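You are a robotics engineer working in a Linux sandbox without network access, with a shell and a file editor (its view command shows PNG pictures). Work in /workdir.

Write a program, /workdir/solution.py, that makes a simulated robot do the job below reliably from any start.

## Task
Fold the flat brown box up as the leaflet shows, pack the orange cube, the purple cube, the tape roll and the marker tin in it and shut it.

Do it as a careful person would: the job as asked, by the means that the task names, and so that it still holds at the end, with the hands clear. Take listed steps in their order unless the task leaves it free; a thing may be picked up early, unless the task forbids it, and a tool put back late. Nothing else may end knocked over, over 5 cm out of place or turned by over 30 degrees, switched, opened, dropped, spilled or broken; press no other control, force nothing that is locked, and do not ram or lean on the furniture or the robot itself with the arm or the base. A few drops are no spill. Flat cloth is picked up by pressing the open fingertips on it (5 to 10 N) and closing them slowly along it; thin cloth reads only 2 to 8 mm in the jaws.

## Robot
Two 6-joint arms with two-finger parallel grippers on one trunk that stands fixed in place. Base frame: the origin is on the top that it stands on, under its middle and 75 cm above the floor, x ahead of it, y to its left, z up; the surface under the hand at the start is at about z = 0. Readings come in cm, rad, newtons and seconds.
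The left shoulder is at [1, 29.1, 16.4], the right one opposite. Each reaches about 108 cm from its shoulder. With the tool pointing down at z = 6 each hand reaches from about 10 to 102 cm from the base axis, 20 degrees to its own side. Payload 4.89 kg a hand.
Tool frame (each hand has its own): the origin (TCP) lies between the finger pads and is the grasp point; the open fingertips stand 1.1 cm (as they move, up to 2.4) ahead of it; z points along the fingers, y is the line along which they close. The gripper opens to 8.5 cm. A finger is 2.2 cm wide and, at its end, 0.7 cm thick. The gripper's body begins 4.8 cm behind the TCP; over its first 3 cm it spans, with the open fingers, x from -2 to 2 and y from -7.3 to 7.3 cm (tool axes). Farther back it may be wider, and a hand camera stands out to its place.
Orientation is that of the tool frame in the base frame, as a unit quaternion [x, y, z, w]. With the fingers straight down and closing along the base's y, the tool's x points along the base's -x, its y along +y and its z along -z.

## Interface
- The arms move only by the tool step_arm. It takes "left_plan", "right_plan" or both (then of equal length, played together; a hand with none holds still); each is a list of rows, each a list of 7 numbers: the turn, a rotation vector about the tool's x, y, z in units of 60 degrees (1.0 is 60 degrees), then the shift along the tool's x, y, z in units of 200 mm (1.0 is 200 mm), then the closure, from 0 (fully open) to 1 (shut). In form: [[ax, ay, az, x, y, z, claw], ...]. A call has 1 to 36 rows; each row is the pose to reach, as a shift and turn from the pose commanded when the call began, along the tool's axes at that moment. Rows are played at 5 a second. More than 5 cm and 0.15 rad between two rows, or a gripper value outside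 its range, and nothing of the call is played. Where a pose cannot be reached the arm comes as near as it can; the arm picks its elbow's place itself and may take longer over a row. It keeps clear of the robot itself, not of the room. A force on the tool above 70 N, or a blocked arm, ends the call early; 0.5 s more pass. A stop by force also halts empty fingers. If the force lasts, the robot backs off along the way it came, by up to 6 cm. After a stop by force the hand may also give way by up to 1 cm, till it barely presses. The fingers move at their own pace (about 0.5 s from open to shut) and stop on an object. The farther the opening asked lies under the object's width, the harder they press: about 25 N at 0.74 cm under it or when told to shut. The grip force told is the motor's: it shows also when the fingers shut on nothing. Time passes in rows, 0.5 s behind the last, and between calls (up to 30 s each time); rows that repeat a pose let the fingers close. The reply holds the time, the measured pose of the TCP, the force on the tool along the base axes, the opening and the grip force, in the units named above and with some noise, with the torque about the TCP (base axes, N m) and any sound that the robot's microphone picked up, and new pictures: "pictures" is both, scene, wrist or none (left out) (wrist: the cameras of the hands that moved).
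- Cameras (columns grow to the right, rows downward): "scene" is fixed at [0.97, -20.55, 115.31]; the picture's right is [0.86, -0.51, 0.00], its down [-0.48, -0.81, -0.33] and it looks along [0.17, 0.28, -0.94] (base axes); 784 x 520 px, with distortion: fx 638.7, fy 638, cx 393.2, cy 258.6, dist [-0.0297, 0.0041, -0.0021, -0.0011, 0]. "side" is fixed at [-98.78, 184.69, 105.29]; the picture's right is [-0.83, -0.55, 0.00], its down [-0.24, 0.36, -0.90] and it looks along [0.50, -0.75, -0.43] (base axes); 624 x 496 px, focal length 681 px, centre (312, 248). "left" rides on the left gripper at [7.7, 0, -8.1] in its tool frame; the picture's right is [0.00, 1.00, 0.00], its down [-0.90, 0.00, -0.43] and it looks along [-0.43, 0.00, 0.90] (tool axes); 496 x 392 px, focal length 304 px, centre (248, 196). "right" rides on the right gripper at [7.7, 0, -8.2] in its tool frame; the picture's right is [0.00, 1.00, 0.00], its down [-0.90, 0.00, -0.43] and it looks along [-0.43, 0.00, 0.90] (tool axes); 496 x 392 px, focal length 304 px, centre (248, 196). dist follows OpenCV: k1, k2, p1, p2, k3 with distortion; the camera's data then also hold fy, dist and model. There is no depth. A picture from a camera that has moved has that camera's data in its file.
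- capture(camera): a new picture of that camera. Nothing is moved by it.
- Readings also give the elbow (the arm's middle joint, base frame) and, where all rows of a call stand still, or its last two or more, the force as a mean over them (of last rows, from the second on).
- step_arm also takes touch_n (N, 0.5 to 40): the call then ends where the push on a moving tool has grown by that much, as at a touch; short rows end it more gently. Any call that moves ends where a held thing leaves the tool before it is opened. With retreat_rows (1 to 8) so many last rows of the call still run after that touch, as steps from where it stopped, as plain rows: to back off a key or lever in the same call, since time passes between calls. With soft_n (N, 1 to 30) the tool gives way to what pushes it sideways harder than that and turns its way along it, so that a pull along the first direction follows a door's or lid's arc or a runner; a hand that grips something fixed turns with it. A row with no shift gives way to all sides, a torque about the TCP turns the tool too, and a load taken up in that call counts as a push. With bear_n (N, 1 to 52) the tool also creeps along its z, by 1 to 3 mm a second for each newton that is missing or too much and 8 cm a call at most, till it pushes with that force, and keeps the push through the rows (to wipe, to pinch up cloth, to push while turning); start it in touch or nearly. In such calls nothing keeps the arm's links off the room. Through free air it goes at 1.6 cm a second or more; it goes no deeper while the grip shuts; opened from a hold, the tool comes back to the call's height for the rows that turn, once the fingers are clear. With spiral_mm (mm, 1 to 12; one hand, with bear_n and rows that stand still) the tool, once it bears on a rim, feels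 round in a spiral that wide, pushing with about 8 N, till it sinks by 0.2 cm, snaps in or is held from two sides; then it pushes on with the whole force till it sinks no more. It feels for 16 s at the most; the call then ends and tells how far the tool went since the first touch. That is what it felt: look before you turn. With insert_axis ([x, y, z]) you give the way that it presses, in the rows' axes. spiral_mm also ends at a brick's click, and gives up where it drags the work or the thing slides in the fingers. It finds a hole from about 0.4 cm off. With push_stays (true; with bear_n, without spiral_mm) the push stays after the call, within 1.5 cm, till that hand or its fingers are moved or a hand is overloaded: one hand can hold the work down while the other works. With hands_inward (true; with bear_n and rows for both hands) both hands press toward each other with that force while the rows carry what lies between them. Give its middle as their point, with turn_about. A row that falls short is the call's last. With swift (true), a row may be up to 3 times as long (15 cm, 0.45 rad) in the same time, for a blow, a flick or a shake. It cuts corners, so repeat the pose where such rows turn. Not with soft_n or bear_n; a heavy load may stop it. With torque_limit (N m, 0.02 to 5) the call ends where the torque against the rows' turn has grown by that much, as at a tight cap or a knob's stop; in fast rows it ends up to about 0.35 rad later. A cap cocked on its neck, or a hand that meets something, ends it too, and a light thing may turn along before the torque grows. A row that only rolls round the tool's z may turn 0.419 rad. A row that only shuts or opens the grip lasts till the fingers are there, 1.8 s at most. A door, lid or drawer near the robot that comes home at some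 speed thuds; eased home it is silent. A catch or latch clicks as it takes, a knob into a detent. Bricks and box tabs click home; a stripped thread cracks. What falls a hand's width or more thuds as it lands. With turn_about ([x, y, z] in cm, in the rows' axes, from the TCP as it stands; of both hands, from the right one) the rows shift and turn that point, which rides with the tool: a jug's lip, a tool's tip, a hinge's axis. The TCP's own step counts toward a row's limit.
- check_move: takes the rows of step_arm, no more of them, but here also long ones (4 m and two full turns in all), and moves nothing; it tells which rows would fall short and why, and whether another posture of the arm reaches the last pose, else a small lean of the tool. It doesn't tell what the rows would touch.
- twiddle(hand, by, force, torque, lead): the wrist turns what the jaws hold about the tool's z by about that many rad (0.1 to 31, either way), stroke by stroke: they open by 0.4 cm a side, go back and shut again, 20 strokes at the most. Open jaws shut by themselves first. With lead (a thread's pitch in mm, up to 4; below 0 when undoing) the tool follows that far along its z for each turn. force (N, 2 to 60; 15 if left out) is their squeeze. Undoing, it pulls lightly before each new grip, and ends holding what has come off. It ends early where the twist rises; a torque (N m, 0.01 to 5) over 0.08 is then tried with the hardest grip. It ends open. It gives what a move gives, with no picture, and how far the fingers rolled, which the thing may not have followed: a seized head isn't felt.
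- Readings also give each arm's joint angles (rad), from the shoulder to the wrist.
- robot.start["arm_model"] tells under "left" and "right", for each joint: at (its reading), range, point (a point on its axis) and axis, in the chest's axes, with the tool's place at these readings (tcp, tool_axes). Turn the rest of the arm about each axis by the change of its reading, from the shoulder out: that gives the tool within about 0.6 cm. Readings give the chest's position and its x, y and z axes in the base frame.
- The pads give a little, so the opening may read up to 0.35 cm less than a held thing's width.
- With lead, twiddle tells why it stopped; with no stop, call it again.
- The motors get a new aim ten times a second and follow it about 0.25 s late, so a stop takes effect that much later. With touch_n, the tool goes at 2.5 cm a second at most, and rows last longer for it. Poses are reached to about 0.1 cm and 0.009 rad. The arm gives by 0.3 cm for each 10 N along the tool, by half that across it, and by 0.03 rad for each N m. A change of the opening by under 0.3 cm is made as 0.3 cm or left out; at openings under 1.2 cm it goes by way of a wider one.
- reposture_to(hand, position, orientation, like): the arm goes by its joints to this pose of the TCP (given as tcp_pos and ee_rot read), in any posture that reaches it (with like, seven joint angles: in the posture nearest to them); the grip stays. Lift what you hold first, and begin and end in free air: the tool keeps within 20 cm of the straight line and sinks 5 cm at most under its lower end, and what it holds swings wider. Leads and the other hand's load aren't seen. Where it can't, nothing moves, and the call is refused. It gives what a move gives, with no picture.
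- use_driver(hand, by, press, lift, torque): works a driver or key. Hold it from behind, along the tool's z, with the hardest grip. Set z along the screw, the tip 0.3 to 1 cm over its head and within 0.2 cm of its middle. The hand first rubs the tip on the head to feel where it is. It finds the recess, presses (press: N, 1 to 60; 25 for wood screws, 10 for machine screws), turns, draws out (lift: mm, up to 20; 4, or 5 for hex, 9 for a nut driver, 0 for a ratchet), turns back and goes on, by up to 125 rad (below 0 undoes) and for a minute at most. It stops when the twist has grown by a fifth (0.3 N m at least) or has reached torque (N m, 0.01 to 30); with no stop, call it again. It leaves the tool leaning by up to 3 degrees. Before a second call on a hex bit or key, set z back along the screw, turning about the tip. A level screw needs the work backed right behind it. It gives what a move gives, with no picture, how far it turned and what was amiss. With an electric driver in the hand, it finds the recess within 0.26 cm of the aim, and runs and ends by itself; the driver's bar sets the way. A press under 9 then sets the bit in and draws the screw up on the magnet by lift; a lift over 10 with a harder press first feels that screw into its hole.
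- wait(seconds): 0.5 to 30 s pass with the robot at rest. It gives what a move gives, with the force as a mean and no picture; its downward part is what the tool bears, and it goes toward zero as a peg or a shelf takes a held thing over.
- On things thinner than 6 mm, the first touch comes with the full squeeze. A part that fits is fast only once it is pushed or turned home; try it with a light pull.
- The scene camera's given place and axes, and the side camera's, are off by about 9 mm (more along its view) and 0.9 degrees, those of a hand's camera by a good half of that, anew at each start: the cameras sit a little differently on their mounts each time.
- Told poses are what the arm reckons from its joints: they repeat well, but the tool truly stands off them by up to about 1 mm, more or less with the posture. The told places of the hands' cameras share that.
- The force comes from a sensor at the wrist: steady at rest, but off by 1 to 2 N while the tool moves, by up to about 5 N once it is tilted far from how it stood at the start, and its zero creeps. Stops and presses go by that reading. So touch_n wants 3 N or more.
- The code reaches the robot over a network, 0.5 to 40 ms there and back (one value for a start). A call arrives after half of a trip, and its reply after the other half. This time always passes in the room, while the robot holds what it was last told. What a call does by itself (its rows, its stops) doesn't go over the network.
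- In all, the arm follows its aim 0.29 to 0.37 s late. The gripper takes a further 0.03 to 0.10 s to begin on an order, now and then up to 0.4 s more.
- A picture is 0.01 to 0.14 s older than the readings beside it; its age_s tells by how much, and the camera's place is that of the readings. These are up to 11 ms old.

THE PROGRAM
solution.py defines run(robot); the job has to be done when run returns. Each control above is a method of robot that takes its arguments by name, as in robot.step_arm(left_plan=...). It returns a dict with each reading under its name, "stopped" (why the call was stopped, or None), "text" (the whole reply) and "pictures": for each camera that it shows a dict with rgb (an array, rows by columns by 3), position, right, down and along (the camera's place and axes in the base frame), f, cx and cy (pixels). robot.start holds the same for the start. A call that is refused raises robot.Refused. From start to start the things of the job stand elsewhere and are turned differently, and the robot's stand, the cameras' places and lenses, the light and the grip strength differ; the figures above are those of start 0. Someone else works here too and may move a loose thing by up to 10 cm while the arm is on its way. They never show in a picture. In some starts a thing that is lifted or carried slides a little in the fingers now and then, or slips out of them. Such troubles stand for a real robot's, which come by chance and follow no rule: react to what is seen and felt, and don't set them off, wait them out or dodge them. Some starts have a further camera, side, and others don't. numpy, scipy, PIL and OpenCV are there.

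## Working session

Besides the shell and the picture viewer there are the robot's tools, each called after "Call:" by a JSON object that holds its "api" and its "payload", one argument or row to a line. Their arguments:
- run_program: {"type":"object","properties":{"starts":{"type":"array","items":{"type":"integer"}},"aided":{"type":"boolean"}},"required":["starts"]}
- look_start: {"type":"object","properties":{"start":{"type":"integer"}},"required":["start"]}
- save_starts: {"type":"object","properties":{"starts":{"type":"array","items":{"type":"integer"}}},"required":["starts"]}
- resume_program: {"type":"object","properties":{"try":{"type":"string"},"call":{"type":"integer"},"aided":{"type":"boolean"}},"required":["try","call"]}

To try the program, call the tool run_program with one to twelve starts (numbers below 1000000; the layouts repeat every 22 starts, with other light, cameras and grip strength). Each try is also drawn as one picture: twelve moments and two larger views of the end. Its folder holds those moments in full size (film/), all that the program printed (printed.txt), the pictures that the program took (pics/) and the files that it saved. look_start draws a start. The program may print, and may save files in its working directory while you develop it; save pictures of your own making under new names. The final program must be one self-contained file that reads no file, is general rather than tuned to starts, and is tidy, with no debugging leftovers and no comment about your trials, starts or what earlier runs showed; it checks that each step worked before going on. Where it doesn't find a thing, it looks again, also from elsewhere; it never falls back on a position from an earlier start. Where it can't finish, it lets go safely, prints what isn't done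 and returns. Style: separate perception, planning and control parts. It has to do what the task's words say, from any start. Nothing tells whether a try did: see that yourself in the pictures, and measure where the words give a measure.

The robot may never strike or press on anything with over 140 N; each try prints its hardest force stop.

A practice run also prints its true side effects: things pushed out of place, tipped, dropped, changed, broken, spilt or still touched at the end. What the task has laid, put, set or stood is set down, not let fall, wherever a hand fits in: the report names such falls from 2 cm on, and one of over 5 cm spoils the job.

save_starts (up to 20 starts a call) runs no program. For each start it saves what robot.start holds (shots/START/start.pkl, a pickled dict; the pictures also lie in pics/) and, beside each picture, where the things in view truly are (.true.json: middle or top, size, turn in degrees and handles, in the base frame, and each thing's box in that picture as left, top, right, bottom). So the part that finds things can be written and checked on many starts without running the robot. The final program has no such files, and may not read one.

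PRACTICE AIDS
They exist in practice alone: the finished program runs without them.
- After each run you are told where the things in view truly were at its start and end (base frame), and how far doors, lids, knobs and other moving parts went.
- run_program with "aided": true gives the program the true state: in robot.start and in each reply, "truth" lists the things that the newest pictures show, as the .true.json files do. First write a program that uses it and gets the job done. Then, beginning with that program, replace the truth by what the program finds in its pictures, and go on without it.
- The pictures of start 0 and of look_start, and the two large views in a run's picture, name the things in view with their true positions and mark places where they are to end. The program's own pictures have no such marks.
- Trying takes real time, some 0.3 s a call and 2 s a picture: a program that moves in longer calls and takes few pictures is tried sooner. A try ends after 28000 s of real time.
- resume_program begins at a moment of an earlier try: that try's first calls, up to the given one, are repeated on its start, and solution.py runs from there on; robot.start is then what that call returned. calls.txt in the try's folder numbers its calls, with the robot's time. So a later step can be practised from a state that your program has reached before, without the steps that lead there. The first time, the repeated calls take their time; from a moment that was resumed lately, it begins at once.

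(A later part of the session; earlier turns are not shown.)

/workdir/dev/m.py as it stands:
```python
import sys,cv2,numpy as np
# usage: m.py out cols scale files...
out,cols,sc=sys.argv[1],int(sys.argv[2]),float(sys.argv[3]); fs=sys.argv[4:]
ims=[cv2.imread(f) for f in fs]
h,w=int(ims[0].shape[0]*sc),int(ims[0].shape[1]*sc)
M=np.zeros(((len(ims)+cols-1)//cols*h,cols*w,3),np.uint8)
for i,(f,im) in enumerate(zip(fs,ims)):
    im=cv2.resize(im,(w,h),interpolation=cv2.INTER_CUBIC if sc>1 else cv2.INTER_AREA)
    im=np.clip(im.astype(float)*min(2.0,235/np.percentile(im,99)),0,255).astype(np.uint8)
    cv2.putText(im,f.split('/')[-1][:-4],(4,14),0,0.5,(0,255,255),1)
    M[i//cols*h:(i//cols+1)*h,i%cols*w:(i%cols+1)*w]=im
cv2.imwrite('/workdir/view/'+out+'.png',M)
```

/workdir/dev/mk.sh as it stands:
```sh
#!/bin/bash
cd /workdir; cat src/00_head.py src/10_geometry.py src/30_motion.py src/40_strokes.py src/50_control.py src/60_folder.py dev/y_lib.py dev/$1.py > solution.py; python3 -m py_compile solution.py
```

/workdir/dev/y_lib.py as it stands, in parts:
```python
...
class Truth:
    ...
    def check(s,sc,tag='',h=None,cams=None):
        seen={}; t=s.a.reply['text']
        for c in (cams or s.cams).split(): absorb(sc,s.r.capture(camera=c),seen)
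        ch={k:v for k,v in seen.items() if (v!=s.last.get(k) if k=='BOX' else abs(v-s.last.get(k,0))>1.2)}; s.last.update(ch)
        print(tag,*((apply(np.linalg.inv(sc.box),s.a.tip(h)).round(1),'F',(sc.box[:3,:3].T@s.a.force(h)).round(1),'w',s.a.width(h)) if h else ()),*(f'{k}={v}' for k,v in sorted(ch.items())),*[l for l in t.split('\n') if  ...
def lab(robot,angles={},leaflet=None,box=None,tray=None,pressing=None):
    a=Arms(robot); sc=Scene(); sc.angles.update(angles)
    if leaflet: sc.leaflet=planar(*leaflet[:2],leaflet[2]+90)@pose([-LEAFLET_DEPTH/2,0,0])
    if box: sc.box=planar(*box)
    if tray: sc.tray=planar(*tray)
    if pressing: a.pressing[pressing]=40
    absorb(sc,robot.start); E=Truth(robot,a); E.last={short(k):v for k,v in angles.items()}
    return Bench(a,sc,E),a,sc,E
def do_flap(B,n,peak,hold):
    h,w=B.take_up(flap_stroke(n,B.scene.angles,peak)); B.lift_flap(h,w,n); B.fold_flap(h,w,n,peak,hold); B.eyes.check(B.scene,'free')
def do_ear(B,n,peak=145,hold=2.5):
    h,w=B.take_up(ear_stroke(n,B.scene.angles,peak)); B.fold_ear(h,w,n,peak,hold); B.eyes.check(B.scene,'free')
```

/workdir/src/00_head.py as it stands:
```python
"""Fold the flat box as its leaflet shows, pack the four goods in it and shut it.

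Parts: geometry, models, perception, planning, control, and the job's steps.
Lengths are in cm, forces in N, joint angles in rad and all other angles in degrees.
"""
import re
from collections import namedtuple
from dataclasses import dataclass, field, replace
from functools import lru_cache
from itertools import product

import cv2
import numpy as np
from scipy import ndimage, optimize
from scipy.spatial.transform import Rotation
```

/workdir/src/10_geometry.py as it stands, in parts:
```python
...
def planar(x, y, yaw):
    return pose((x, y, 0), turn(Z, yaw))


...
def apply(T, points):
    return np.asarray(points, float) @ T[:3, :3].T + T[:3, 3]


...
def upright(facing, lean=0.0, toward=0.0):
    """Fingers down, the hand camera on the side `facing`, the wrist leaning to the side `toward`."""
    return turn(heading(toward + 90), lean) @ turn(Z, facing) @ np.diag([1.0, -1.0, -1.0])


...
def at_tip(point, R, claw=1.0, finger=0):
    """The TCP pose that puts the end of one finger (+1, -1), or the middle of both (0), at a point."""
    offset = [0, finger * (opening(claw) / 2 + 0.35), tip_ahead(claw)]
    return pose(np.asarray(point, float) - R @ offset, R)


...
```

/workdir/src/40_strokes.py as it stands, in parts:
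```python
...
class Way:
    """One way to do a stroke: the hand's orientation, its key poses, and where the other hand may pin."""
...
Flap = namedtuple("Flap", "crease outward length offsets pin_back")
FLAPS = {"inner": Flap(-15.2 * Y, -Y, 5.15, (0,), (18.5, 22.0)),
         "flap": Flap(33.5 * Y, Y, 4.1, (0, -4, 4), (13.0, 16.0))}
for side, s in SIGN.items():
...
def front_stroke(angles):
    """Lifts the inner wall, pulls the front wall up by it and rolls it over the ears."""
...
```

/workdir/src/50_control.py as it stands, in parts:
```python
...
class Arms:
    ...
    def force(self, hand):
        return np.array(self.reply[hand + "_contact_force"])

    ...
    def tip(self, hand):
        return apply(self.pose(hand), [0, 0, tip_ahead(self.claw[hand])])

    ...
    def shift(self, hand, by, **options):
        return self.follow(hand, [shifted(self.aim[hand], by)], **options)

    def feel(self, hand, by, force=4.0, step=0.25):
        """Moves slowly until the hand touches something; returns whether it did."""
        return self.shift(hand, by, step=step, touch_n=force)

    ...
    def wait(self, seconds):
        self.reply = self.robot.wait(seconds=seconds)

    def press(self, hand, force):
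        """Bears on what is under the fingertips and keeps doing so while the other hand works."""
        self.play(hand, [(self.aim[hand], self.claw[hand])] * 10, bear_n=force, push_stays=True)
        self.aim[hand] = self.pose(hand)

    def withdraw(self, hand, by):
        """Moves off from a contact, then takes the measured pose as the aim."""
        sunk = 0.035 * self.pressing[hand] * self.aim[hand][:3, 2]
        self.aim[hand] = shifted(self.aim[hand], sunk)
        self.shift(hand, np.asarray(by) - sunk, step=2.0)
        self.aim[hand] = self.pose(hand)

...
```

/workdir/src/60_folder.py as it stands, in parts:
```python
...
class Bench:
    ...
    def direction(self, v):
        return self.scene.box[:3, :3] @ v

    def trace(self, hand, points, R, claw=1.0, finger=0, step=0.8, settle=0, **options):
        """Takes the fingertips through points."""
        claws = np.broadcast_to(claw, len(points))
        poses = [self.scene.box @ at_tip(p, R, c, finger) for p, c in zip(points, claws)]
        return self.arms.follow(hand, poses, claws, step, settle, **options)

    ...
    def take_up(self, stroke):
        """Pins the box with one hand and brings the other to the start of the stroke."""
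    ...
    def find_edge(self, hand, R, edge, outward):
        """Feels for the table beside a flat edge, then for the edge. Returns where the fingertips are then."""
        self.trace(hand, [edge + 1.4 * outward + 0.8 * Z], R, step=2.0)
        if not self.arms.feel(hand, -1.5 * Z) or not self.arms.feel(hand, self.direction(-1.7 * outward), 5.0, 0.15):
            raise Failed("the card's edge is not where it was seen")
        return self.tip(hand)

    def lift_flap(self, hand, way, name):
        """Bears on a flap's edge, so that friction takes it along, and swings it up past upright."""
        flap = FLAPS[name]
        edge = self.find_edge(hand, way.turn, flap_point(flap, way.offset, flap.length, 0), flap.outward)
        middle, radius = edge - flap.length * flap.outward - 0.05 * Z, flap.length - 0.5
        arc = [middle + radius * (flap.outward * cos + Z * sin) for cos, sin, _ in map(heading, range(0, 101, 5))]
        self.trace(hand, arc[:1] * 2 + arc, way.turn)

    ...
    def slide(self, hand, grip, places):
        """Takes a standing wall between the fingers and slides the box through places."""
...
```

View /workdir/view/b.png

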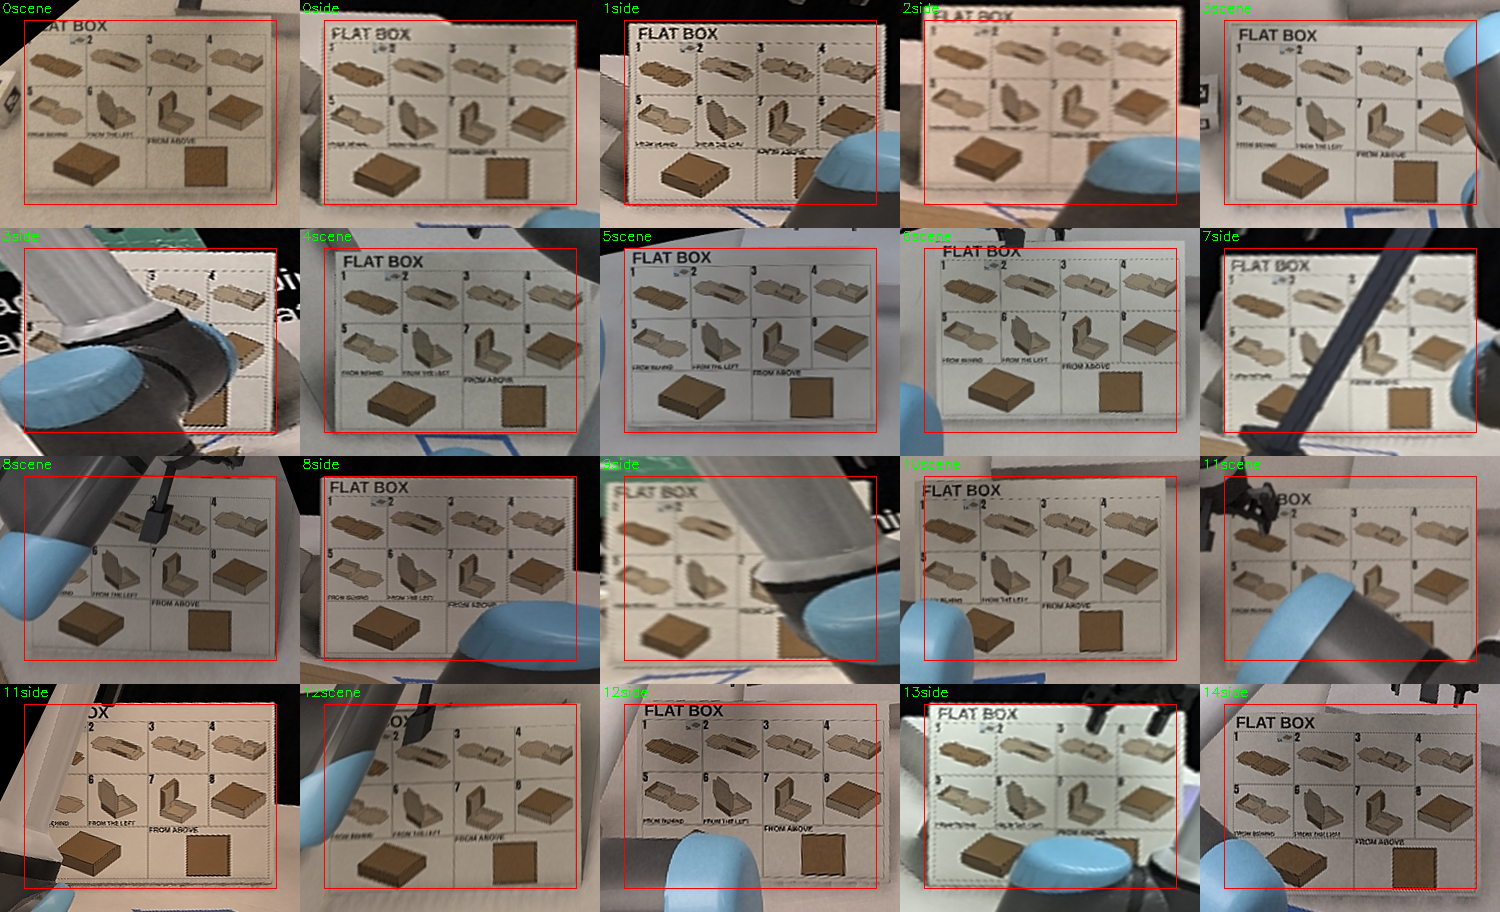

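```bash
cd /workdir && ls runs/032_start11/pics/*.png | xargs -n1 basename | tr '\n' ' '; python3 dev/m.py b 3 1.0 $(ls runs/032_start11/pics/*left.png | sed -n '2p;3p;9p') $(ls runs/032_start11/pics/*right.png | sed -n '1p;3p;13p'); python3 - <<'EOF'
import cv2
a=cv2.imread('/workdir/runs/032_start11/film/02_300s.png'); b=cv2.imread('/workdir/runs/032_start11/film/04_317s.png'); c=cv2.imread('/workdir/runs/032_start11/film/11_325s.png')
import numpy as np
print(a.shape)
cv2.imwrite('/workdir/view/c.png',np.hstack([cv2.resize(i[0:200,150:400],None,fx=2.2,fy=2.2,interpolation=cv2.INTER_CUBIC) for i in (a,b,c)]))
EOF
```

```text
250_right.png 253_left.png 254_right.png 259_left.png 260_right.png 262_left.png 263_right.png 265_left.png 266_right.png 268_left.png 269_right.png 271_left.png 272_right.png 275_left.png 276_right.png 278_left.png 279_right.png 281_left.png 282_right.png 284_left.png 285_right.png 287_left.png 288_right.png 290_left.png 291_right.png 293_left.png 294_right.png (400, 640, 3)
```

View /workdir/view/b.png

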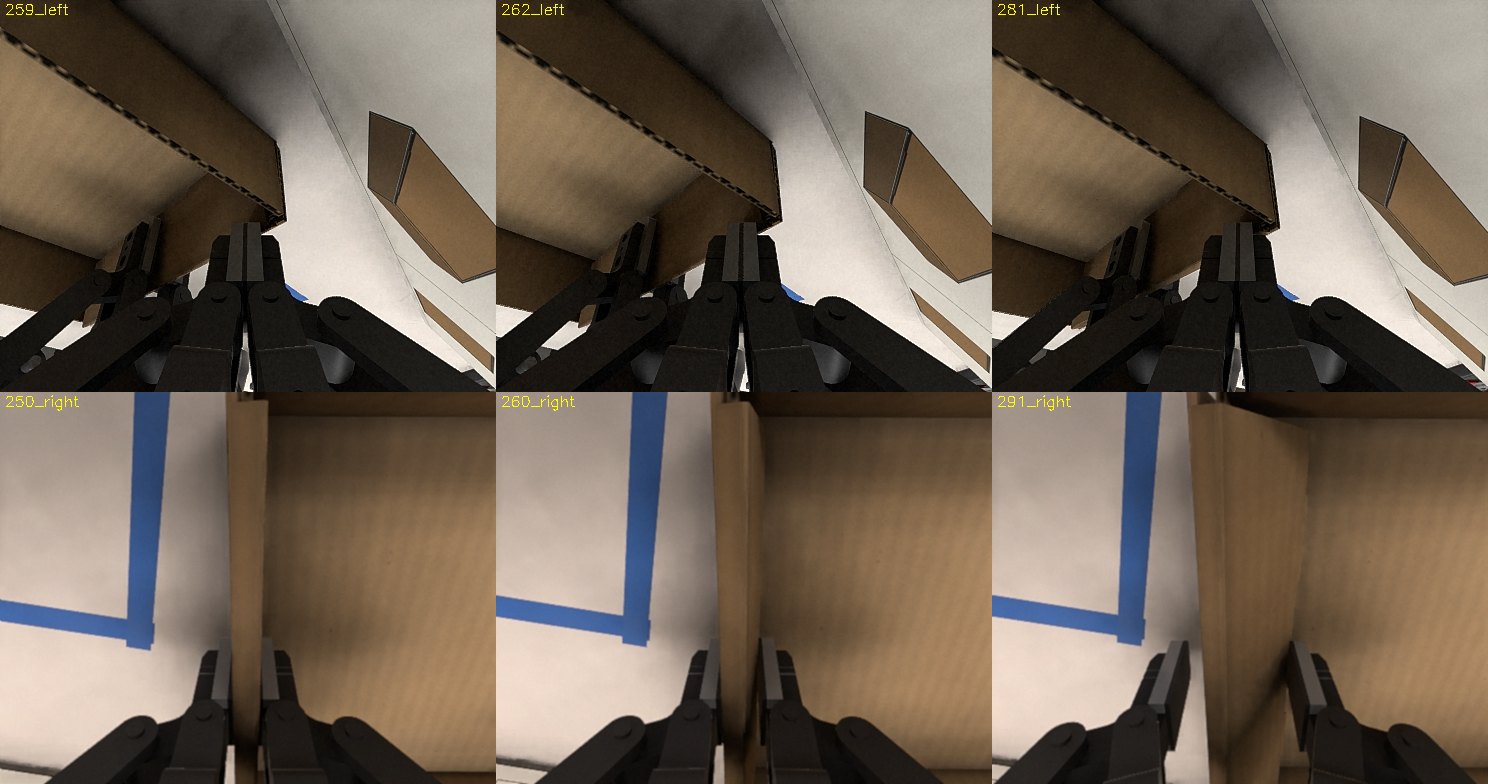

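View /workdir/view/c.png

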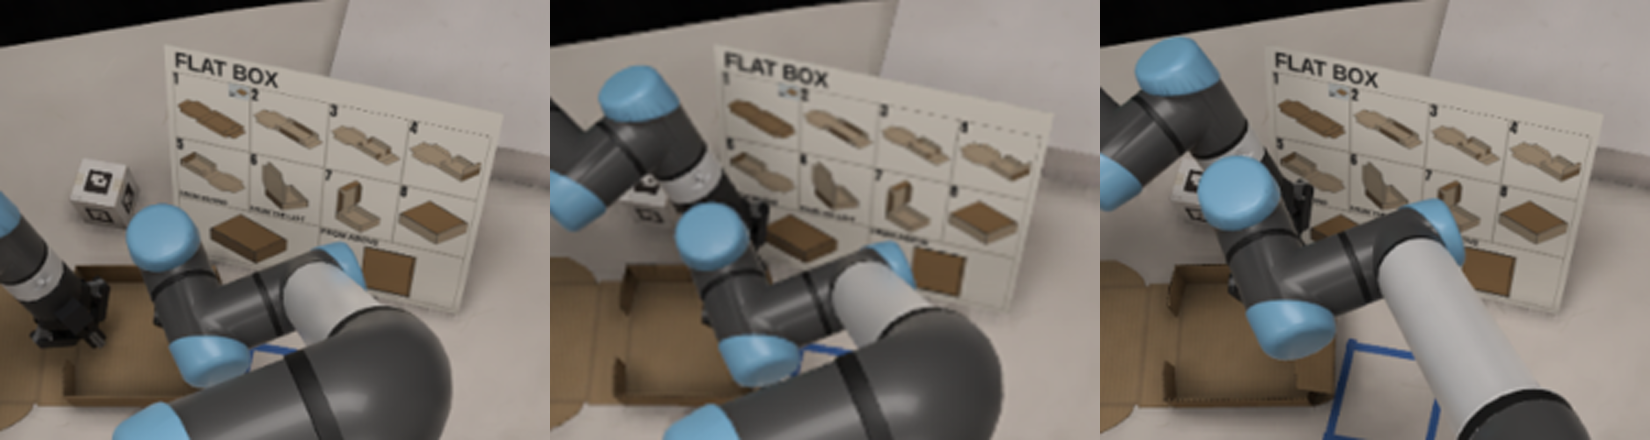

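```bash
cd /workdir && python3 - <<'EOF'
s=open('src/40_strokes.py').read()
s=s.replace('''FLAPS = {"inner": Flap(-15.2 * Y, -Y, 5.15, (0,), (18.5, 22.0)),''','''FLAPS = {"inner": Flap(-15.2 * Y, -Y, 5.15, (0,), (18.5, 22.0)),
         "front": Flap(-9.9 * Y, -Y, 5.85, (0,), (13.2, 16.7)),''')
open('src/40_strokes.py','w').write(s)
EOF
cat > dev/x7.py <<'EOF'
def run(robot):
    B,a,sc,E=lab(robot,{},(49.2,-23,-90),(22.2,-5.6,17))
    do_flap(B,'right side',166,7); do_flap(B,'left side',166,7)
    do_ear(B,'right front ear',150)
    B.slide('left',at_tip((9.4,3,2.5),upright(90)),[planar(25.5,-2.5,10)]); E.check(sc,'slid')
    for n in ('left front ear','right back ear','left back ear'): do_ear(B,n,150)
    h,w=B.take_up(front_stroke(sc.angles)); B.lift_flap(h,w,'inner'); R=w.turn; E.check(sc,'lifted',h)
    for p in [(0,-14.6,2.9),(0,-14.0,2.0),(0,-13.8,1.4),(0,-14,1.0)]:
        B.trace(h,[p],R); E.check(sc,'fold',h)
    a.press(h,25); a.wait(6); E.check(sc,'pressed',h)
    a.withdraw(h,.8*Z); B.trace(h,[(0,-14.5,2.5),(0,-17.2,4),(0,-17.2,6)],R); E.check(sc,'free',h)
EOF
dev/mk.sh x7
```

```text
(no output)
```

Call:
{"api": "resume_program", "payload": {
  "try": "013_start11",
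  "call": 22,
  "aided": true
}}

```text
start 11: the program crashed; ended at 131 s after 49 calls; force stops 1, the hardest at 71 N; side effects: parcel is still touched; parcel right front ear is still touched; picture: runs/033_start11/film.png
truly, at the start (base frame, cm): flat brown box middle [9.6, -22.1, 0.2], turned 10.0 degrees; orange cube middle [13.2, -61.8, 2.1], turned -40.0 degrees; flat brown box inside top [9.6, -22.0, 0.3], turned 10.0 degrees; purple cube middle [19.5, -68.7, 2.1], turned -52.0 degrees; tape roll middle [5.4, -68.9, 1.4], turned -47.0 degrees; marker tin middle [11.8, -75.8, 1.9], turned -47.0 degrees; flat box leaflet middle [49.2, -23.0, 13.3], turned -90.0 degrees; small white box middle [48.1, 10.1, 3.4], turned -90.0 degrees; mailer box lid middle [74.0, -39.7, 7.5], turned to -0.0 degrees (shut 0.0, open 125.0); violet test lamp middle [43.6, -83.6, 4.2], turned 142.0 degrees; flat brown box right back ear middle [19.1, -7.8, 0.2], turned to 0.0 degrees (shut 90.0, open 0.0); large mailer box middle [77.2, -39.8, 4.1], turned -91.0 degrees; flat brown box right side middle [21.3, -20.0, 0.2], turned to 0.0 degrees (shut 90.0, open 0.0); test lamp switch middle [41.7, -86.1, 3.0], turned to 7.0 degrees (shut -7.0, open 7.0); flat brown box right lid wing middle [15.9, 4.1, 0.2], turned to 0.0 degrees (shut 90.0, open 0.0); flat brown box right front ear middle [23.5, -32.3, 0.2], turned to -0.0 degrees (shut 90.0, open 0.0)
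truly, at the end (base frame, cm): flat brown box middle [22.4, -5.1, 0.2], turned 18.0 degrees; orange cube middle [13.2, -61.8, 2.1], turned -40.0 degrees; flat brown box inside top [22.3, -4.9, 0.3], turned 18.0 degrees; purple cube middle [19.5, -68.7, 2.1], turned -52.0 degrees; tape roll middle [5.4, -68.9, 1.4], turned -47.0 degrees; marker tin middle [11.8, -75.8, 1.9], turned -47.0 degrees; flat brown box right front ear middle [34.8, -14.2, 2.6], turned to -0.1 degrees (shut 90.0, open 0.0); flat brown box left side middle [13.5, -7.9, 2.7], turned to 92.8 degrees (shut 90.0, open 0.0); flat brown box left back ear middle [8.3, 2.8, 2.7], turned to -37.7 degrees (shut 90.0, open 0.0); flat brown box back wall middle [18.5, 6.8, 0.2], turned to 0.0 degrees (shut 90.0, open 0.0); flat brown box wall top middle [27.0, -19.6, 0.2], turned to -0.4 degrees (shut 90.0, open 0.0); flat brown box front wall middle [26.2, -16.9, 0.2], turned to 0.1 degrees (shut 90.0, open 0.0); flat brown box inner wall middle [27.9, -22.3, 0.2], turned to 0.8 degrees (shut 90.0, open 0.0); flat brown box right side middle [30.9, -2.3, 2.6], turned to 98.7 degrees (shut 90.0, open 0.0); flat box leaflet middle [49.5, -23.0, 13.3], turned -91.0 degrees; flat brown box lid middle [14.9, 18.1, 0.2], turned to -0.0 degrees (shut 90.0, open 0.0)
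truly, parts that move: mailer box lid turns from 0 (shut) to 125 (open) degrees: -0 at the start, -0 to -0 on the way, -0 at the end; flat brown box right back ear turns from 90 (shut) to 0 (open) degrees: 0 at the start, -71.1 to 0.2 on the way, -39 at the end; flat brown box right side turns from 90 (shut) to 0 (open) degrees: 0 at the start, 0 to 158.6 on the way, 98.7 at the end; test lamp switch turns from -7 (shut) to 7 (open) degrees: 7 at the start, 7 to 7 on the way, 7 at the end; flat brown box right lid wing turns from 90 (shut) to 0 (open) degrees: 0 at the start, 0 to 0.1 on the way, 0.1 at the end; flat brown box right front ear turns from 90 (shut) to 0 (open) degrees: -0 at the start, -71.1 to 0.2 on the way, -0.1 at the end; flat brown box left side turns from 90 (shut) to 0 (open) degrees: 0.4 at the start, 0.4 to 157.9 on the way, 92.8 at the end; flat brown box left back ear turns from 90 (shut) to 0 (open) degrees: 0.3 at the start, -69 to 0.3 on the way, -37.7 at the end
plan right side left 3.4 off 5 cost 0.25 pin [-7.3  4.3  2.5]
before BOX=(22.3, -5.3, 0.2, 17.0, 0)
peak [6.  4.9 1.7] F [-0.5 -0.4 12.3] w 0.0 BOX=(22.4, -5.3, 0.1, 17.0, 0) RBE=-71.1 RFE=-71.1 Rside=158.6
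free BOX=(22.4, -5.2, 0.2, 17.0, 0) RBE=-39.0 RFE=-39.0 Rside=93.2
plan left side right 1.5 off 0 cost 0.0 pin [ 6.9 -0.3  2.6]
before BOX=(22.4, -5.3, 0.2, 17.0, 0)
peak [-6.1  0.1  1.8] F [ 1.1  0.6 10.3] w 0.0 BOX=(22.5, -5.3, 0.1, 17.0, 0) LBE=-69.0 LFE=-69.1 Lside=157.9
free BOX=(22.5, -5.3, 0.2, 17.0, 0) LBE=-37.8 LFE=-37.8 Lside=92.9
plan right front ear right 2.0 off 0 cost 0.0 pin [-5.   5.   2.7]
before BOX=(22.4, -5.3, 0.1, 17.0, 0)
Traceback (most recent call last):
  File "solution.py", line 917, in run
    do_ear(B,'right front ear',150)
    ~~~~~~^^^^^^^^^^^^^^^^^^^^^^^^^
  File "solution.py", line 913, in do_ear
    h,w=B.take_up(ear_stroke(n,B.scene.angles,peak)); B.fold_ear(h,w,n,peak,hold); B.eyes.check(B.scene,'free')
                                                      ~~~~~~~~~~^^^^^^^^^^^^^^^^^
  File "solution.py", line 856, in fold_ear
    self.trace(hand, path[1:], way.turn)
    ~~~~~~~~~~^^^^^^^^^^^^^^^^^^^^^^^^^^
  File "solution.py", line 776, in trace
    return self.arms.follow(hand, poses, claws, step, settle, **options)
           ~~~~~~~~~~~~~~~~^^^^^^^^^^^^^^^^^^^^^^^^^^^^^^^^^^^^^^^^^^^^^
  File "solution.py", line 704, in follow
    return self.play(hand, rows[1:] + rows[-1:] * settle, **options)
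           ~~~~~~~~~^^^^^^^^^^^^^^^^^^^^^^^^^^^^^^^^^^^^^^^^^^^^^^^^
  File "solution.py", line 687, in play
    raise Failed(f"the {hand} hand's move ended early ({stopped})")
<run_path>.Failed: the right hand's move ended early (stopped in row 12 (right hand): the force on the tool passed its limit at 71 N (the readings are from after the stop); the commanded pose is now the measured one)
```

```bash
cd /workdir && sed -n 134,146p runs/026_start11/calls.txt; cat > dev/x7.py <<'EOF'
def run(robot):
    ang={'right side':80,'left side':79.5,'right front ear':82.6,'left front ear':85,'right back ear':83,'left back ear':85}
    B,a,sc,E=lab(robot,ang,(50.8,-22.8,-93),(27.9,0.1,11),pressing='left'); h='right'; R=upright(180)
    w=Way(R,0,None,None,0)
    B.lift_flap(h,w,'inner'); E.check(sc,'lifted',h)
    for p in [(0,-14.4,3.2),(0,-14.0,2.0),(0,-13.8,1.4),(0,-14,1.0)]:
        B.trace(h,[p],R); E.check(sc,'fold',h)
    a.press(h,25); a.wait(6); E.check(sc,'pressed',h)
    a.withdraw(h,.8*Z); B.trace(h,[(0,-14.5,2.5),(0,-17.2,4),(0,-17.2,6)],R); E.check(sc,'free',h)
    edge=B.find_edge(h,R,np.array([0,-15.75,0]),-Y); E.check(sc,'edge',h)
    mid=edge+5.85*Y-.05*Z
    for d0 in (0,20,40,60):
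        B.trace(h,[mid+5.4*(-Y*c+Z*s) for c,s,_ in map(heading,range(d0,d0+21,5))],R); E.check(sc,f'lift{d0+20}',h)
    B.trace(h,[(0,-10.65,4.6)],R); a.wait(3); E.check(sc,'up',h)
    B.trace(h,[(0,-15.5,4.6),(0,-15.5,7)],R); E.check(sc,'free',h)
EOF
dev/mk.sh x7
```

```text
134 232.2 s capture
135 234.2 s step_arm
136 236.7 s step_arm
137 238.1 s step_arm
138 239.5 s step_arm
139 242.2 s step_arm
140 245.8 s step_arm
141 245.8 s capture
142 245.8 s capture
143 247.3 s step_arm
144 248.9 s step_arm
145 251.0 s step_arm
146 256.2 s step_arm
```

Call:
{"api": "resume_program", "payload": {
  "try": "026_start11",
  "call": 140,
  "aided": true
}}

```text
start 11: the program ran to its end; ended at 292 s after 50 calls; force stops 0; side effects: parcel is still touched; picture: runs/034_start11/film.png
truly, at the start (base frame, cm): flat brown box middle [9.6, -22.1, 0.2], turned 10.0 degrees; orange cube middle [13.2, -61.8, 2.1], turned -40.0 degrees; flat brown box inside top [9.6, -22.0, 0.3], turned 10.0 degrees; purple cube middle [19.5, -68.7, 2.1], turned -52.0 degrees; tape roll middle [5.4, -68.9, 1.4], turned -47.0 degrees; marker tin middle [11.8, -75.8, 1.9], turned -47.0 degrees; flat box leaflet middle [49.2, -23.0, 13.3], turned -90.0 degrees; small white box middle [48.1, 10.1, 3.4], turned -90.0 degrees; mailer box lid middle [74.0, -39.7, 7.5], turned to -0.0 degrees (shut 0.0, open 125.0); violet test lamp middle [43.6, -83.6, 4.2], turned 142.0 degrees; flat brown box right back ear middle [19.1, -7.8, 0.2], turned to 0.0 degrees (shut 90.0, open 0.0); large mailer box middle [77.2, -39.8, 4.1], turned -91.0 degrees; flat brown box right side middle [21.3, -20.0, 0.2], turned to 0.0 degrees (shut 90.0, open 0.0); test lamp switch middle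 [41.7, -86.1, 3.0], turned to 7.0 degrees (shut -7.0, open 7.0); flat brown box right lid wing middle [15.9, 4.1, 0.2], turned to 0.0 degrees (shut 90.0, open 0.0); flat brown box right front ear middle [23.5, -32.3, 0.2], turned to -0.0 degrees (shut 90.0, open 0.0)
truly, at the end (base frame, cm): flat brown box middle [27.9, 0.0, 0.1], turned 11.0 degrees; orange cube middle [13.2, -61.8, 2.1], turned -40.0 degrees; flat brown box inside top [27.9, 0.1, 0.3], turned 11.0 degrees; purple cube middle [19.5, -68.7, 2.1], turned -52.0 degrees; tape roll middle [5.4, -68.9, 1.4], turned -47.0 degrees; marker tin middle [11.8, -75.8, 1.9], turned -47.0 degrees; flat brown box back wall middle [25.6, 12.2, 0.2], turned to 0.4 degrees (shut 90.0, open 0.0); flat brown box inner wall middle [30.9, -15.6, 2.7], turned to 74.1 degrees (shut 90.0, open 0.0); flat brown box right back ear middle [33.0, 11.1, 3.1], turned to 82.7 degrees (shut 90.0, open 0.0); flat brown box left back ear middle [19.1, 8.3, 3.1], turned to 84.9 degrees (shut 90.0, open 0.0); flat brown box wall top middle [30.8, -15.0, 0.2], turned to 9.2 degrees (shut 90.0, open 0.0); flat brown box front wall middle [30.3, -12.2, 0.2], turned to -0.0 degrees (shut 90.0, open 0.0); flat brown box right front ear middle [36.6, -8.5, 3.1], turned to 82.4 degrees (shut 90.0, open 0.0); flat brown box left front ear middle [22.9, -11.0, 3.1], turned to 84.9 degrees (shut 90.0, open 0.0); flat brown box right side middle [37.6, 1.8, 2.6], turned to 80.1 degrees (shut 90.0, open 0.0); flat brown box left side middle [18.2, -1.9, 2.6], turned to 79.4 degrees (shut 90.0, open 0.0)
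truly, parts that move: mailer box lid turns from 0 (shut) to 125 (open) degrees: -0 at the start, -0 to -0 on the way, -0 at the end; flat brown box right back ear turns from 90 (shut) to 0 (open) degrees: 0 at the start, 0 to 82.8 on the way, 82.7 at the end; flat brown box right side turns from 90 (shut) to 0 (open) degrees: 0 at the start, 0 to 80.1 on the way, 80.1 at the end; test lamp switch turns from -7 (shut) to 7 (open) degrees: 7 at the start, 7 to 7 on the way, 7 at the end; flat brown box right lid wing turns from 90 (shut) to 0 (open) degrees: 0 at the start, 0 to 0 on the way, 0 at the end; flat brown box right front ear turns from 90 (shut) to 0 (open) degrees: -0 at the start, -0 to 82.4 on the way, 82.4 at the end; flat brown box back wall turns from 90 (shut) to 0 (open) degrees: 0.2 at the start, 0.2 to 0.4 on the way, 0.4 at the end; flat brown box left back ear turns from 90 (shut) to 0 (open) degrees: 84.9 at the start, 84.9 to 84.9 on the way, 84.9 at the end
lifted [ -0.  -15.1   4.6] F [-0.  -2.8  1.9] w 0.0 BOX=(27.9, 0.1, 0.1, 11.0, 0) front=1.8 inner=91.2 rim=13.3
fold [  0.  -14.1   3.8] F [-2.5  6.4 16.3] w 0.0 front=-0.2 inner=117.4 rim=4.7
fold [  0.  -14.    2.1] F [-0.2 -0.1  4.2] w 0.0 inner=132.6 rim=9.9
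fold [  0.1 -13.6   1.5] F [ 0.1 -0.2  4.9] w 0.0 BOX=(27.9, 0.0, 0.1, 11.0, 0) inner=144.6
fold [  0.1 -13.9   1.1] F [-0.   1.3  5.4] w 0.0 inner=151.6
pressed [  0.1 -13.8   0.6] F [-2.9  3.4 23.8] w 0.0 inner=154.8 rim=25.1
free [  0.  -17.1   6. ] F [0.3 0.7 0. ] w 0.0 inner=92.2 rim=11.8
edge [  0.  -16.3   0.6] F [ 0.7 -2.4  0. ] w 0.0 inner=107.6
lift20 [  0.  -15.5   2.3] F [ 0.4 -0.6 -0.1] w 0.0 front=1.6 inner=104.6
lift40 [ -0.  -14.6   4. ] F [ 0.7 -0.4 -0.6] w 0.0
lift60 [  0.1 -13.1   5.2] F [ 0.   0.  -0.3] w 0.0 inner=92.3
lift80 [  0.1 -11.3   5.8] F [-0.5 -0.   0.3] w 0.0
up [  0.  -10.6   4.6] F [ 0.5 -0.1 -0.3] w 0.0
free [  0.  -15.4   6.9] F [ 0.7 -0.1 -0.7] w 0.0 front=-0.0 inner=74.1 rim=9.2
```

```bash
cd /workdir && sed -n 141,175p runs/034_start11/calls.txt | tr '\n' ';'; ls runs/034_start11/; python3 dev/m.py b 3 1.0 $(ls runs/034_start11/pics/*right.png | sed -n '7p;8p;9p')
```

```text
141 247.2 s step_arm;142 248.8 s step_arm;143 250.9 s step_arm;144 256.1 s step_arm;145 256.1 s capture;146 256.2 s capture;147 257.2 s step_arm;148 257.2 s capture;149 257.3 s capture;150 258.3 s step_arm;151 258.3 s capture;152 258.3 s capture;153 259.2 s step_arm;154 259.2 s capture;155 259.2 s capture;156 260.1 s step_arm;157 260.1 s capture;158 260.1 s capture;159 262.7 s step_arm;160 269.3 s wait;161 269.3 s capture;162 269.3 s capture;163 270.1 s step_arm;164 272.5 s step_arm;165 272.6 s capture;166 272.6 s capture;167 273.8 s step_arm;168 275.1 s step_arm;169 277.4 s step_arm;170 277.4 s capture;171 277.4 s capture;172 279.1 s step_arm;173 279.1 s capture;174 279.1 s capture;175 280.8 s step_arm;calls.txt
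film
film.png
pics
printed.txt
solution.py
```

View /workdir/view/b.png

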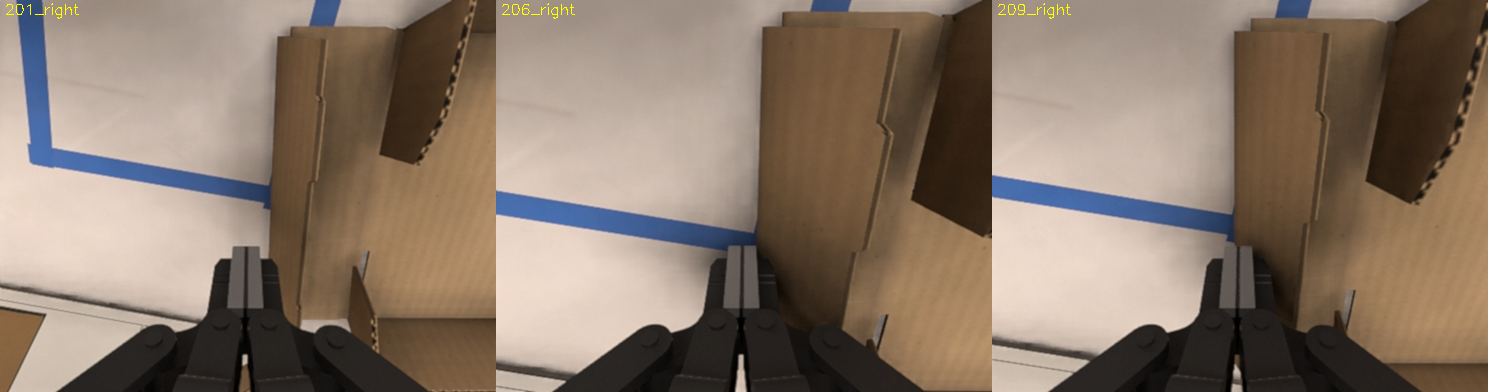

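```bash
cd /workdir && cat > dev/x7.py <<'EOF'
def run(robot):
    ang={'right side':80,'left side':79.5,'right front ear':82.6,'left front ear':85,'right back ear':83,'left back ear':85,'inner':92,'rim':12}
    B,a,sc,E=lab(robot,ang,(50.8,-22.8,-93),(27.9,0.05,11),pressing='left'); h='right'; R=upright(180)
    B.trace(h,[(0,-17.2,.8)],R,step=2); E.check(sc,'low',h)
    print(a.feel(h,-1.5*Z),a.reply['stopped']); E.check(sc,'table',h)
    B.trace(h,[(0,-17.2,.05)],R); E.check(sc,'low',h)
    print(a.feel(h,B.direction(1.7*Y),5,.15)); edge=B.tip(h); E.check(sc,'edge',h)
    mid=edge+5.85*Y
    B.trace(h,[mid-5.45*Y],R,settle=1); E.check(sc,'bear',h)
    for d0 in (0,20,40,60):
        B.trace(h,[mid+5.4*(-Y*c+Z*s) for c,s,_ in map(heading,range(d0,d0+21,5))],R); E.check(sc,f'lift{d0+20}',h)
    B.trace(h,[(0,-10.65,4.6)],R); a.wait(3); E.check(sc,'up',h)
    B.trace(h,[(0,-15.5,4.6),(0,-15.5,7)],R); E.check(sc,'free',h)
EOF
dev/mk.sh x7
```

```text
(no output)
```

Call:
{"api": "resume_program", "payload": {
  "try": "034_start11",
  "call": 166,
  "aided": true
}}

```text
start 11: the program ran to its end; ended at 293 s after 34 calls; force stops 0; side effects: parcel is still touched; picture: runs/035_start11/film.png
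truly, at the start (base frame, cm): flat brown box middle [9.6, -22.1, 0.2], turned 10.0 degrees; orange cube middle [13.2, -61.8, 2.1], turned -40.0 degrees; flat brown box inside top [9.6, -22.0, 0.3], turned 10.0 degrees; purple cube middle [19.5, -68.7, 2.1], turned -52.0 degrees; tape roll middle [5.4, -68.9, 1.4], turned -47.0 degrees; marker tin middle [11.8, -75.8, 1.9], turned -47.0 degrees; flat box leaflet middle [49.2, -23.0, 13.3], turned -90.0 degrees; small white box middle [48.1, 10.1, 3.4], turned -90.0 degrees; mailer box lid middle [74.0, -39.7, 7.5], turned to -0.0 degrees (shut 0.0, open 125.0); violet test lamp middle [43.6, -83.6, 4.2], turned 142.0 degrees; flat brown box right back ear middle [19.1, -7.8, 0.2], turned to 0.0 degrees (shut 90.0, open 0.0); large mailer box middle [77.2, -39.8, 4.1], turned -91.0 degrees; flat brown box right side middle [21.3, -20.0, 0.2], turned to 0.0 degrees (shut 90.0, open 0.0); test lamp switch middle [41.7, -86.1, 3.0], turned to 7.0 degrees (shut -7.0, open 7.0); flat brown box right lid wing middle [15.9, 4.1, 0.2], turned to 0.0 degrees (shut 90.0, open 0.0); flat brown box right front ear middle [23.5, -32.3, 0.2], turned to -0.0 degrees (shut 90.0, open 0.0)
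truly, at the end (base frame, cm): flat brown box middle [27.9, 0.0, 0.1], turned 11.0 degrees; orange cube middle [13.2, -61.8, 2.1], turned -40.0 degrees; flat brown box inside top [27.9, 0.1, 0.3], turned 11.0 degrees; purple cube middle [19.5, -68.7, 2.1], turned -52.0 degrees; tape roll middle [5.4, -68.9, 1.4], turned -47.0 degrees; marker tin middle [11.8, -75.8, 1.9], turned -47.0 degrees; flat brown box back wall middle [25.6, 12.2, 0.2], turned to 0.4 degrees (shut 90.0, open 0.0); flat brown box inner wall middle [30.9, -15.6, 2.7], turned to 74.1 degrees (shut 90.0, open 0.0); flat brown box right back ear middle [33.0, 11.1, 3.1], turned to 82.7 degrees (shut 90.0, open 0.0); flat brown box left back ear middle [19.1, 8.3, 3.1], turned to 84.9 degrees (shut 90.0, open 0.0); flat brown box wall top middle [30.8, -15.0, 0.2], turned to 8.5 degrees (shut 90.0, open 0.0); flat brown box front wall middle [30.3, -12.2, 0.2], turned to -0.0 degrees (shut 90.0, open 0.0); flat brown box left front ear middle [22.9, -11.0, 3.1], turned to 84.9 degrees (shut 90.0, open 0.0); flat brown box right front ear middle [36.6, -8.5, 3.1], turned to 82.4 degrees (shut 90.0, open 0.0); flat brown box right side middle [37.6, 1.8, 2.6], turned to 80.1 degrees (shut 90.0, open 0.0); flat brown box left side middle [18.2, -1.9, 2.6], turned to 79.4 degrees (shut 90.0, open 0.0)
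truly, parts that move: mailer box lid turns from 0 (shut) to 125 (open) degrees: -0 at the start, -0 to -0 on the way, -0 at the end; flat brown box right back ear turns from 90 (shut) to 0 (open) degrees: 0 at the start, 0 to 82.8 on the way, 82.7 at the end; flat brown box right side turns from 90 (shut) to 0 (open) degrees: 0 at the start, 0 to 80.1 on the way, 80.1 at the end; test lamp switch turns from -7 (shut) to 7 (open) degrees: 7 at the start, 7 to 7 on the way, 7 at the end; flat brown box right lid wing turns from 90 (shut) to 0 (open) degrees: 0 at the start, 0 to 0 on the way, 0 at the end; flat brown box right front ear turns from 90 (shut) to 0 (open) degrees: -0 at the start, -0 to 82.4 on the way, 82.4 at the end; flat brown box back wall turns from 90 (shut) to 0 (open) degrees: 0.2 at the start, 0.2 to 0.4 on the way, 0.4 at the end; flat brown box left back ear turns from 90 (shut) to 0 (open) degrees: 84.9 at the start, 84.9 to 84.9 on the way, 84.9 at the end
low [  0.  -17.2   0.9] F [ 0.6 -0.   0.2] w 0.0 BOX=(27.9, 0.0, 0.1, 11.0, 0)
True stopped in row 3 (right hand): the force on the tool changed by as much as was asked; the commanded pose now lies on the row's line, as far along as the tool got
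table [  0.1 -17.2   0.5] F [ 0.2 -0.   0.8] w 0.0 inner=93.8 rim=10.1
low [  0.1 -17.1   0.4] F [ 0.2  2.7 11.2] w 0.0 inner=99.2 rim=6.2
True
edge [  0.  -16.6   0.3] F [0.1 0.3 1.6] w 0.0 inner=103.7 rim=9.8
bear [  0.  -16.4   0.2] F [-0.  -5.9  6.7] w 0.0 inner=120.4 rim=11.8
lift20 [ -0.  -15.8   1.9] F [ 0.3 -0.3 -0.9] w 0.0 front=1.6 inner=103.1
lift40 [ -0.  -14.8   3.5] F [-0.4 -0.7 -0.1] w 0.0 inner=104.6
lift60 [  0.  -13.4   4.8] F [-0.4 -0.1  0.5] w 0.0
lift80 [ -0.  -11.7   5.4] F [ 0.8  0.8 -0.5] w 0.0 inner=92.2
up [ -0.  -10.6   4.4] F [0.  0.6 0. ] w 0.0
free [ -0.1 -15.5   6.8] F [ 0.3 -0.2 -0.3] w 0.0 front=-0.0 inner=74.1 rim=8.5
```

```bash
cd /workdir && cat > dev/x7.py <<'EOF'
def run(robot):
    ang={'right side':80,'left side':79.5,'right front ear':82.6,'left front ear':85,'right back ear':83,'left back ear':85,'inner':92,'rim':12}
    B,a,sc,E=lab(robot,ang,(50.8,-22.8,-93),(27.9,0.05,11),pressing='left'); h='right'; R=upright(270)
    B.trace(h,[(0,-18,9)],upright(180),step=2)
    B.trace(h,[(0,-18,9),(0,-18,.8)],R,step=2); E.check(sc,'low',h)
    print(a.feel(h,-1.5*Z)); E.check(sc,'table',h)
    print(a.feel(h,B.direction(1.9*Y),5,.15)); edge=B.tip(h); E.check(sc,'edge',h)
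    mid=edge+5.85*Y
    B.trace(h,[mid-5.45*Y],R,settle=1); E.check(sc,'bear',h)
    for d0 in (0,20,40,60):
        B.trace(h,[mid+5.4*(-Y*c+Z*s) for c,s,_ in map(heading,range(d0,d0+21,5))],R); E.check(sc,f'lift{d0+20}',h)
    B.trace(h,[(0,-11.1,4.6)],R); a.wait(3); E.check(sc,'up',h)
    B.trace(h,[(0,-15.5,4.6),(0,-15.5,7)],R); E.check(sc,'free',h)
EOF
dev/mk.sh x7
```

```text
(no output)
```

Call:
{"api": "resume_program", "payload": {
  "try": "034_start11",
  "call": 166,
  "aided": true
}}

```text
start 11: the program ran to its end; ended at 297 s after 32 calls; force stops 0; side effects: parcel is still touched; picture: runs/036_start11/film.png
truly, at the start (base frame, cm): flat brown box middle [9.6, -22.1, 0.2], turned 10.0 degrees; orange cube middle [13.2, -61.8, 2.1], turned -40.0 degrees; flat brown box inside top [9.6, -22.0, 0.3], turned 10.0 degrees; purple cube middle [19.5, -68.7, 2.1], turned -52.0 degrees; tape roll middle [5.4, -68.9, 1.4], turned -47.0 degrees; marker tin middle [11.8, -75.8, 1.9], turned -47.0 degrees; flat box leaflet middle [49.2, -23.0, 13.3], turned -90.0 degrees; small white box middle [48.1, 10.1, 3.4], turned -90.0 degrees; mailer box lid middle [74.0, -39.7, 7.5], turned to -0.0 degrees (shut 0.0, open 125.0); violet test lamp middle [43.6, -83.6, 4.2], turned 142.0 degrees; flat brown box right back ear middle [19.1, -7.8, 0.2], turned to 0.0 degrees (shut 90.0, open 0.0); large mailer box middle [77.2, -39.8, 4.1], turned -91.0 degrees; flat brown box right side middle [21.3, -20.0, 0.2], turned to 0.0 degrees (shut 90.0, open 0.0); test lamp switch middle [41.7, -86.1, 3.0], turned to 7.0 degrees (shut -7.0, open 7.0); flat brown box right lid wing middle [15.9, 4.1, 0.2], turned to 0.0 degrees (shut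 90.0, open 0.0); flat brown box right front ear middle [23.5, -32.3, 0.2], turned to -0.0 degrees (shut 90.0, open 0.0)
truly, at the end (base frame, cm): flat brown box middle [27.9, 0.0, 0.1], turned 11.0 degrees; orange cube middle [13.2, -61.8, 2.1], turned -40.0 degrees; flat brown box inside top [27.9, 0.1, 0.3], turned 11.0 degrees; purple cube middle [19.5, -68.7, 2.1], turned -52.0 degrees; tape roll middle [5.4, -68.9, 1.4], turned -47.0 degrees; marker tin middle [11.8, -75.8, 1.9], turned -47.0 degrees; flat brown box back wall middle [25.6, 12.2, 0.2], turned to 0.4 degrees (shut 90.0, open 0.0); flat brown box inner wall middle [30.9, -15.7, 2.7], turned to 74.0 degrees (shut 90.0, open 0.0); flat brown box right back ear middle [33.0, 11.0, 3.1], turned to 82.7 degrees (shut 90.0, open 0.0); flat brown box left back ear middle [19.1, 8.3, 3.1], turned to 84.9 degrees (shut 90.0, open 0.0); flat brown box wall top middle [30.8, -15.0, 0.2], turned to 8.2 degrees (shut 90.0, open 0.0); flat brown box front wall middle [30.3, -12.2, 0.2], turned to -0.0 degrees (shut 90.0, open 0.0); flat brown box right front ear middle [36.7, -8.5, 3.1], turned to 82.4 degrees (shut 90.0, open 0.0); flat brown box left front ear middle [22.9, -11.0, 3.1], turned to 84.9 degrees (shut 90.0, open 0.0); flat brown box right side middle [37.6, 1.8, 2.6], turned to 80.1 degrees (shut 90.0, open 0.0); flat brown box left side middle [18.2, -1.9, 2.6], turned to 79.4 degrees (shut 90.0, open 0.0)
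truly, parts that move: mailer box lid turns from 0 (shut) to 125 (open) degrees: -0 at the start, -0 to -0 on the way, -0 at the end; flat brown box right back ear turns from 90 (shut) to 0 (open) degrees: 0 at the start, 0 to 82.8 on the way, 82.7 at the end; flat brown box right side turns from 90 (shut) to 0 (open) degrees: 0 at the start, 0 to 80.1 on the way, 80.1 at the end; test lamp switch turns from -7 (shut) to 7 (open) degrees: 7 at the start, 7 to 7 on the way, 7 at the end; flat brown box right lid wing turns from 90 (shut) to 0 (open) degrees: 0 at the start, 0 to 0 on the way, 0 at the end; flat brown box right front ear turns from 90 (shut) to 0 (open) degrees: -0 at the start, -0 to 82.4 on the way, 82.4 at the end; flat brown box back wall turns from 90 (shut) to 0 (open) degrees: 0.3 at the start, 0.3 to 0.4 on the way, 0.4 at the end; flat brown box inner wall turns from 90 (shut) to 0 (open) degrees: 92.2 at the start, 74 to 104.5 on the way, 74 at the end
low [  0.  -18.    0.9] F [-0.2  0.6 -0.2] w 0.0 BOX=(27.9, 0.0, 0.1, 11.0, 0)
True
table [  0. -18.   0.] F [0.4 0.5 0.5] w 0.0
True
edge [  0.1 -17.3   0.1] F [ 0.4  0.  -0.7] w 0.0
bear [  0.1 -16.9   0. ] F [ 0.1 -0.1  0. ] w 0.0
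lift20 [  0.  -16.5   1.8] F [-0.6  0.  -1. ] w 0.0
lift40 [  0.1 -15.6   3.5] F [ 0.4 -0.3 -0.6] w 0.0 front=2.0 inner=98.7
lift60 [  0.  -14.1   4.7] F [-0.2 -0.2 -0.2] w 0.0 front=0.5 inner=104.5
lift80 [  0.  -12.4   5.3] F [-0.4 -0.  -0.2] w 0.0 inner=92.2
up [ -0.1 -11.1   4.5] F [ 0.6 -0.5  0. ] w 0.0
free [ -0.  -15.6   6.9] F [-0.4  0.3 -0.8] w 0.0 inner=74.0 rim=8.2
```

```bash
cd /workdir && cat > dev/x7.py <<'EOF'
def run(robot):
    ang={'right side':80,'left side':79.5,'right front ear':82.6,'left front ear':85,'right back ear':83,'left back ear':85,'inner':92,'rim':12}
    B,a,sc,E=lab(robot,ang,(50.8,-22.8,-93),(27.9,0.05,11),pressing='left'); h='right'; R=upright(270)
    B.trace(h,[(0,-18,9)],upright(180),step=2)
    B.trace(h,[(0,-18,9),(0,-18,.8)],R,step=2)
    a.feel(h,-1.5*Z); a.shift(h,.1*Z)
    print(a.feel(h,B.direction(1.9*Y),5,.15)); E.check(sc,'edge',h)
    for k in range(5):
        a.shift(h,B.direction(.2*Y),settle=2); E.check(sc,'bear',h)
        if a.force(h)@B.direction(-Y)>9: break
    p=apply(np.linalg.inv(sc.box),apply(a.aim[h],[0,0,2.36])); mid=p+5.4*Y; print(p)
    for d0 in (0,20,40,60):
        B.trace(h,[mid+5.4*(-Y*c+Z*s) for c,s,_ in map(heading,range(d0,d0+21,5))],R); E.check(sc,f'lift{d0+20}',h)
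    B.trace(h,[(0,-11.1,4.6)],R); a.wait(3); E.check(sc,'up',h)
    B.trace(h,[(0,-15.5,4.6),(0,-15.5,7)],R); E.check(sc,'free',h)
EOF
dev/mk.sh x7
```

```text
(no output)
```

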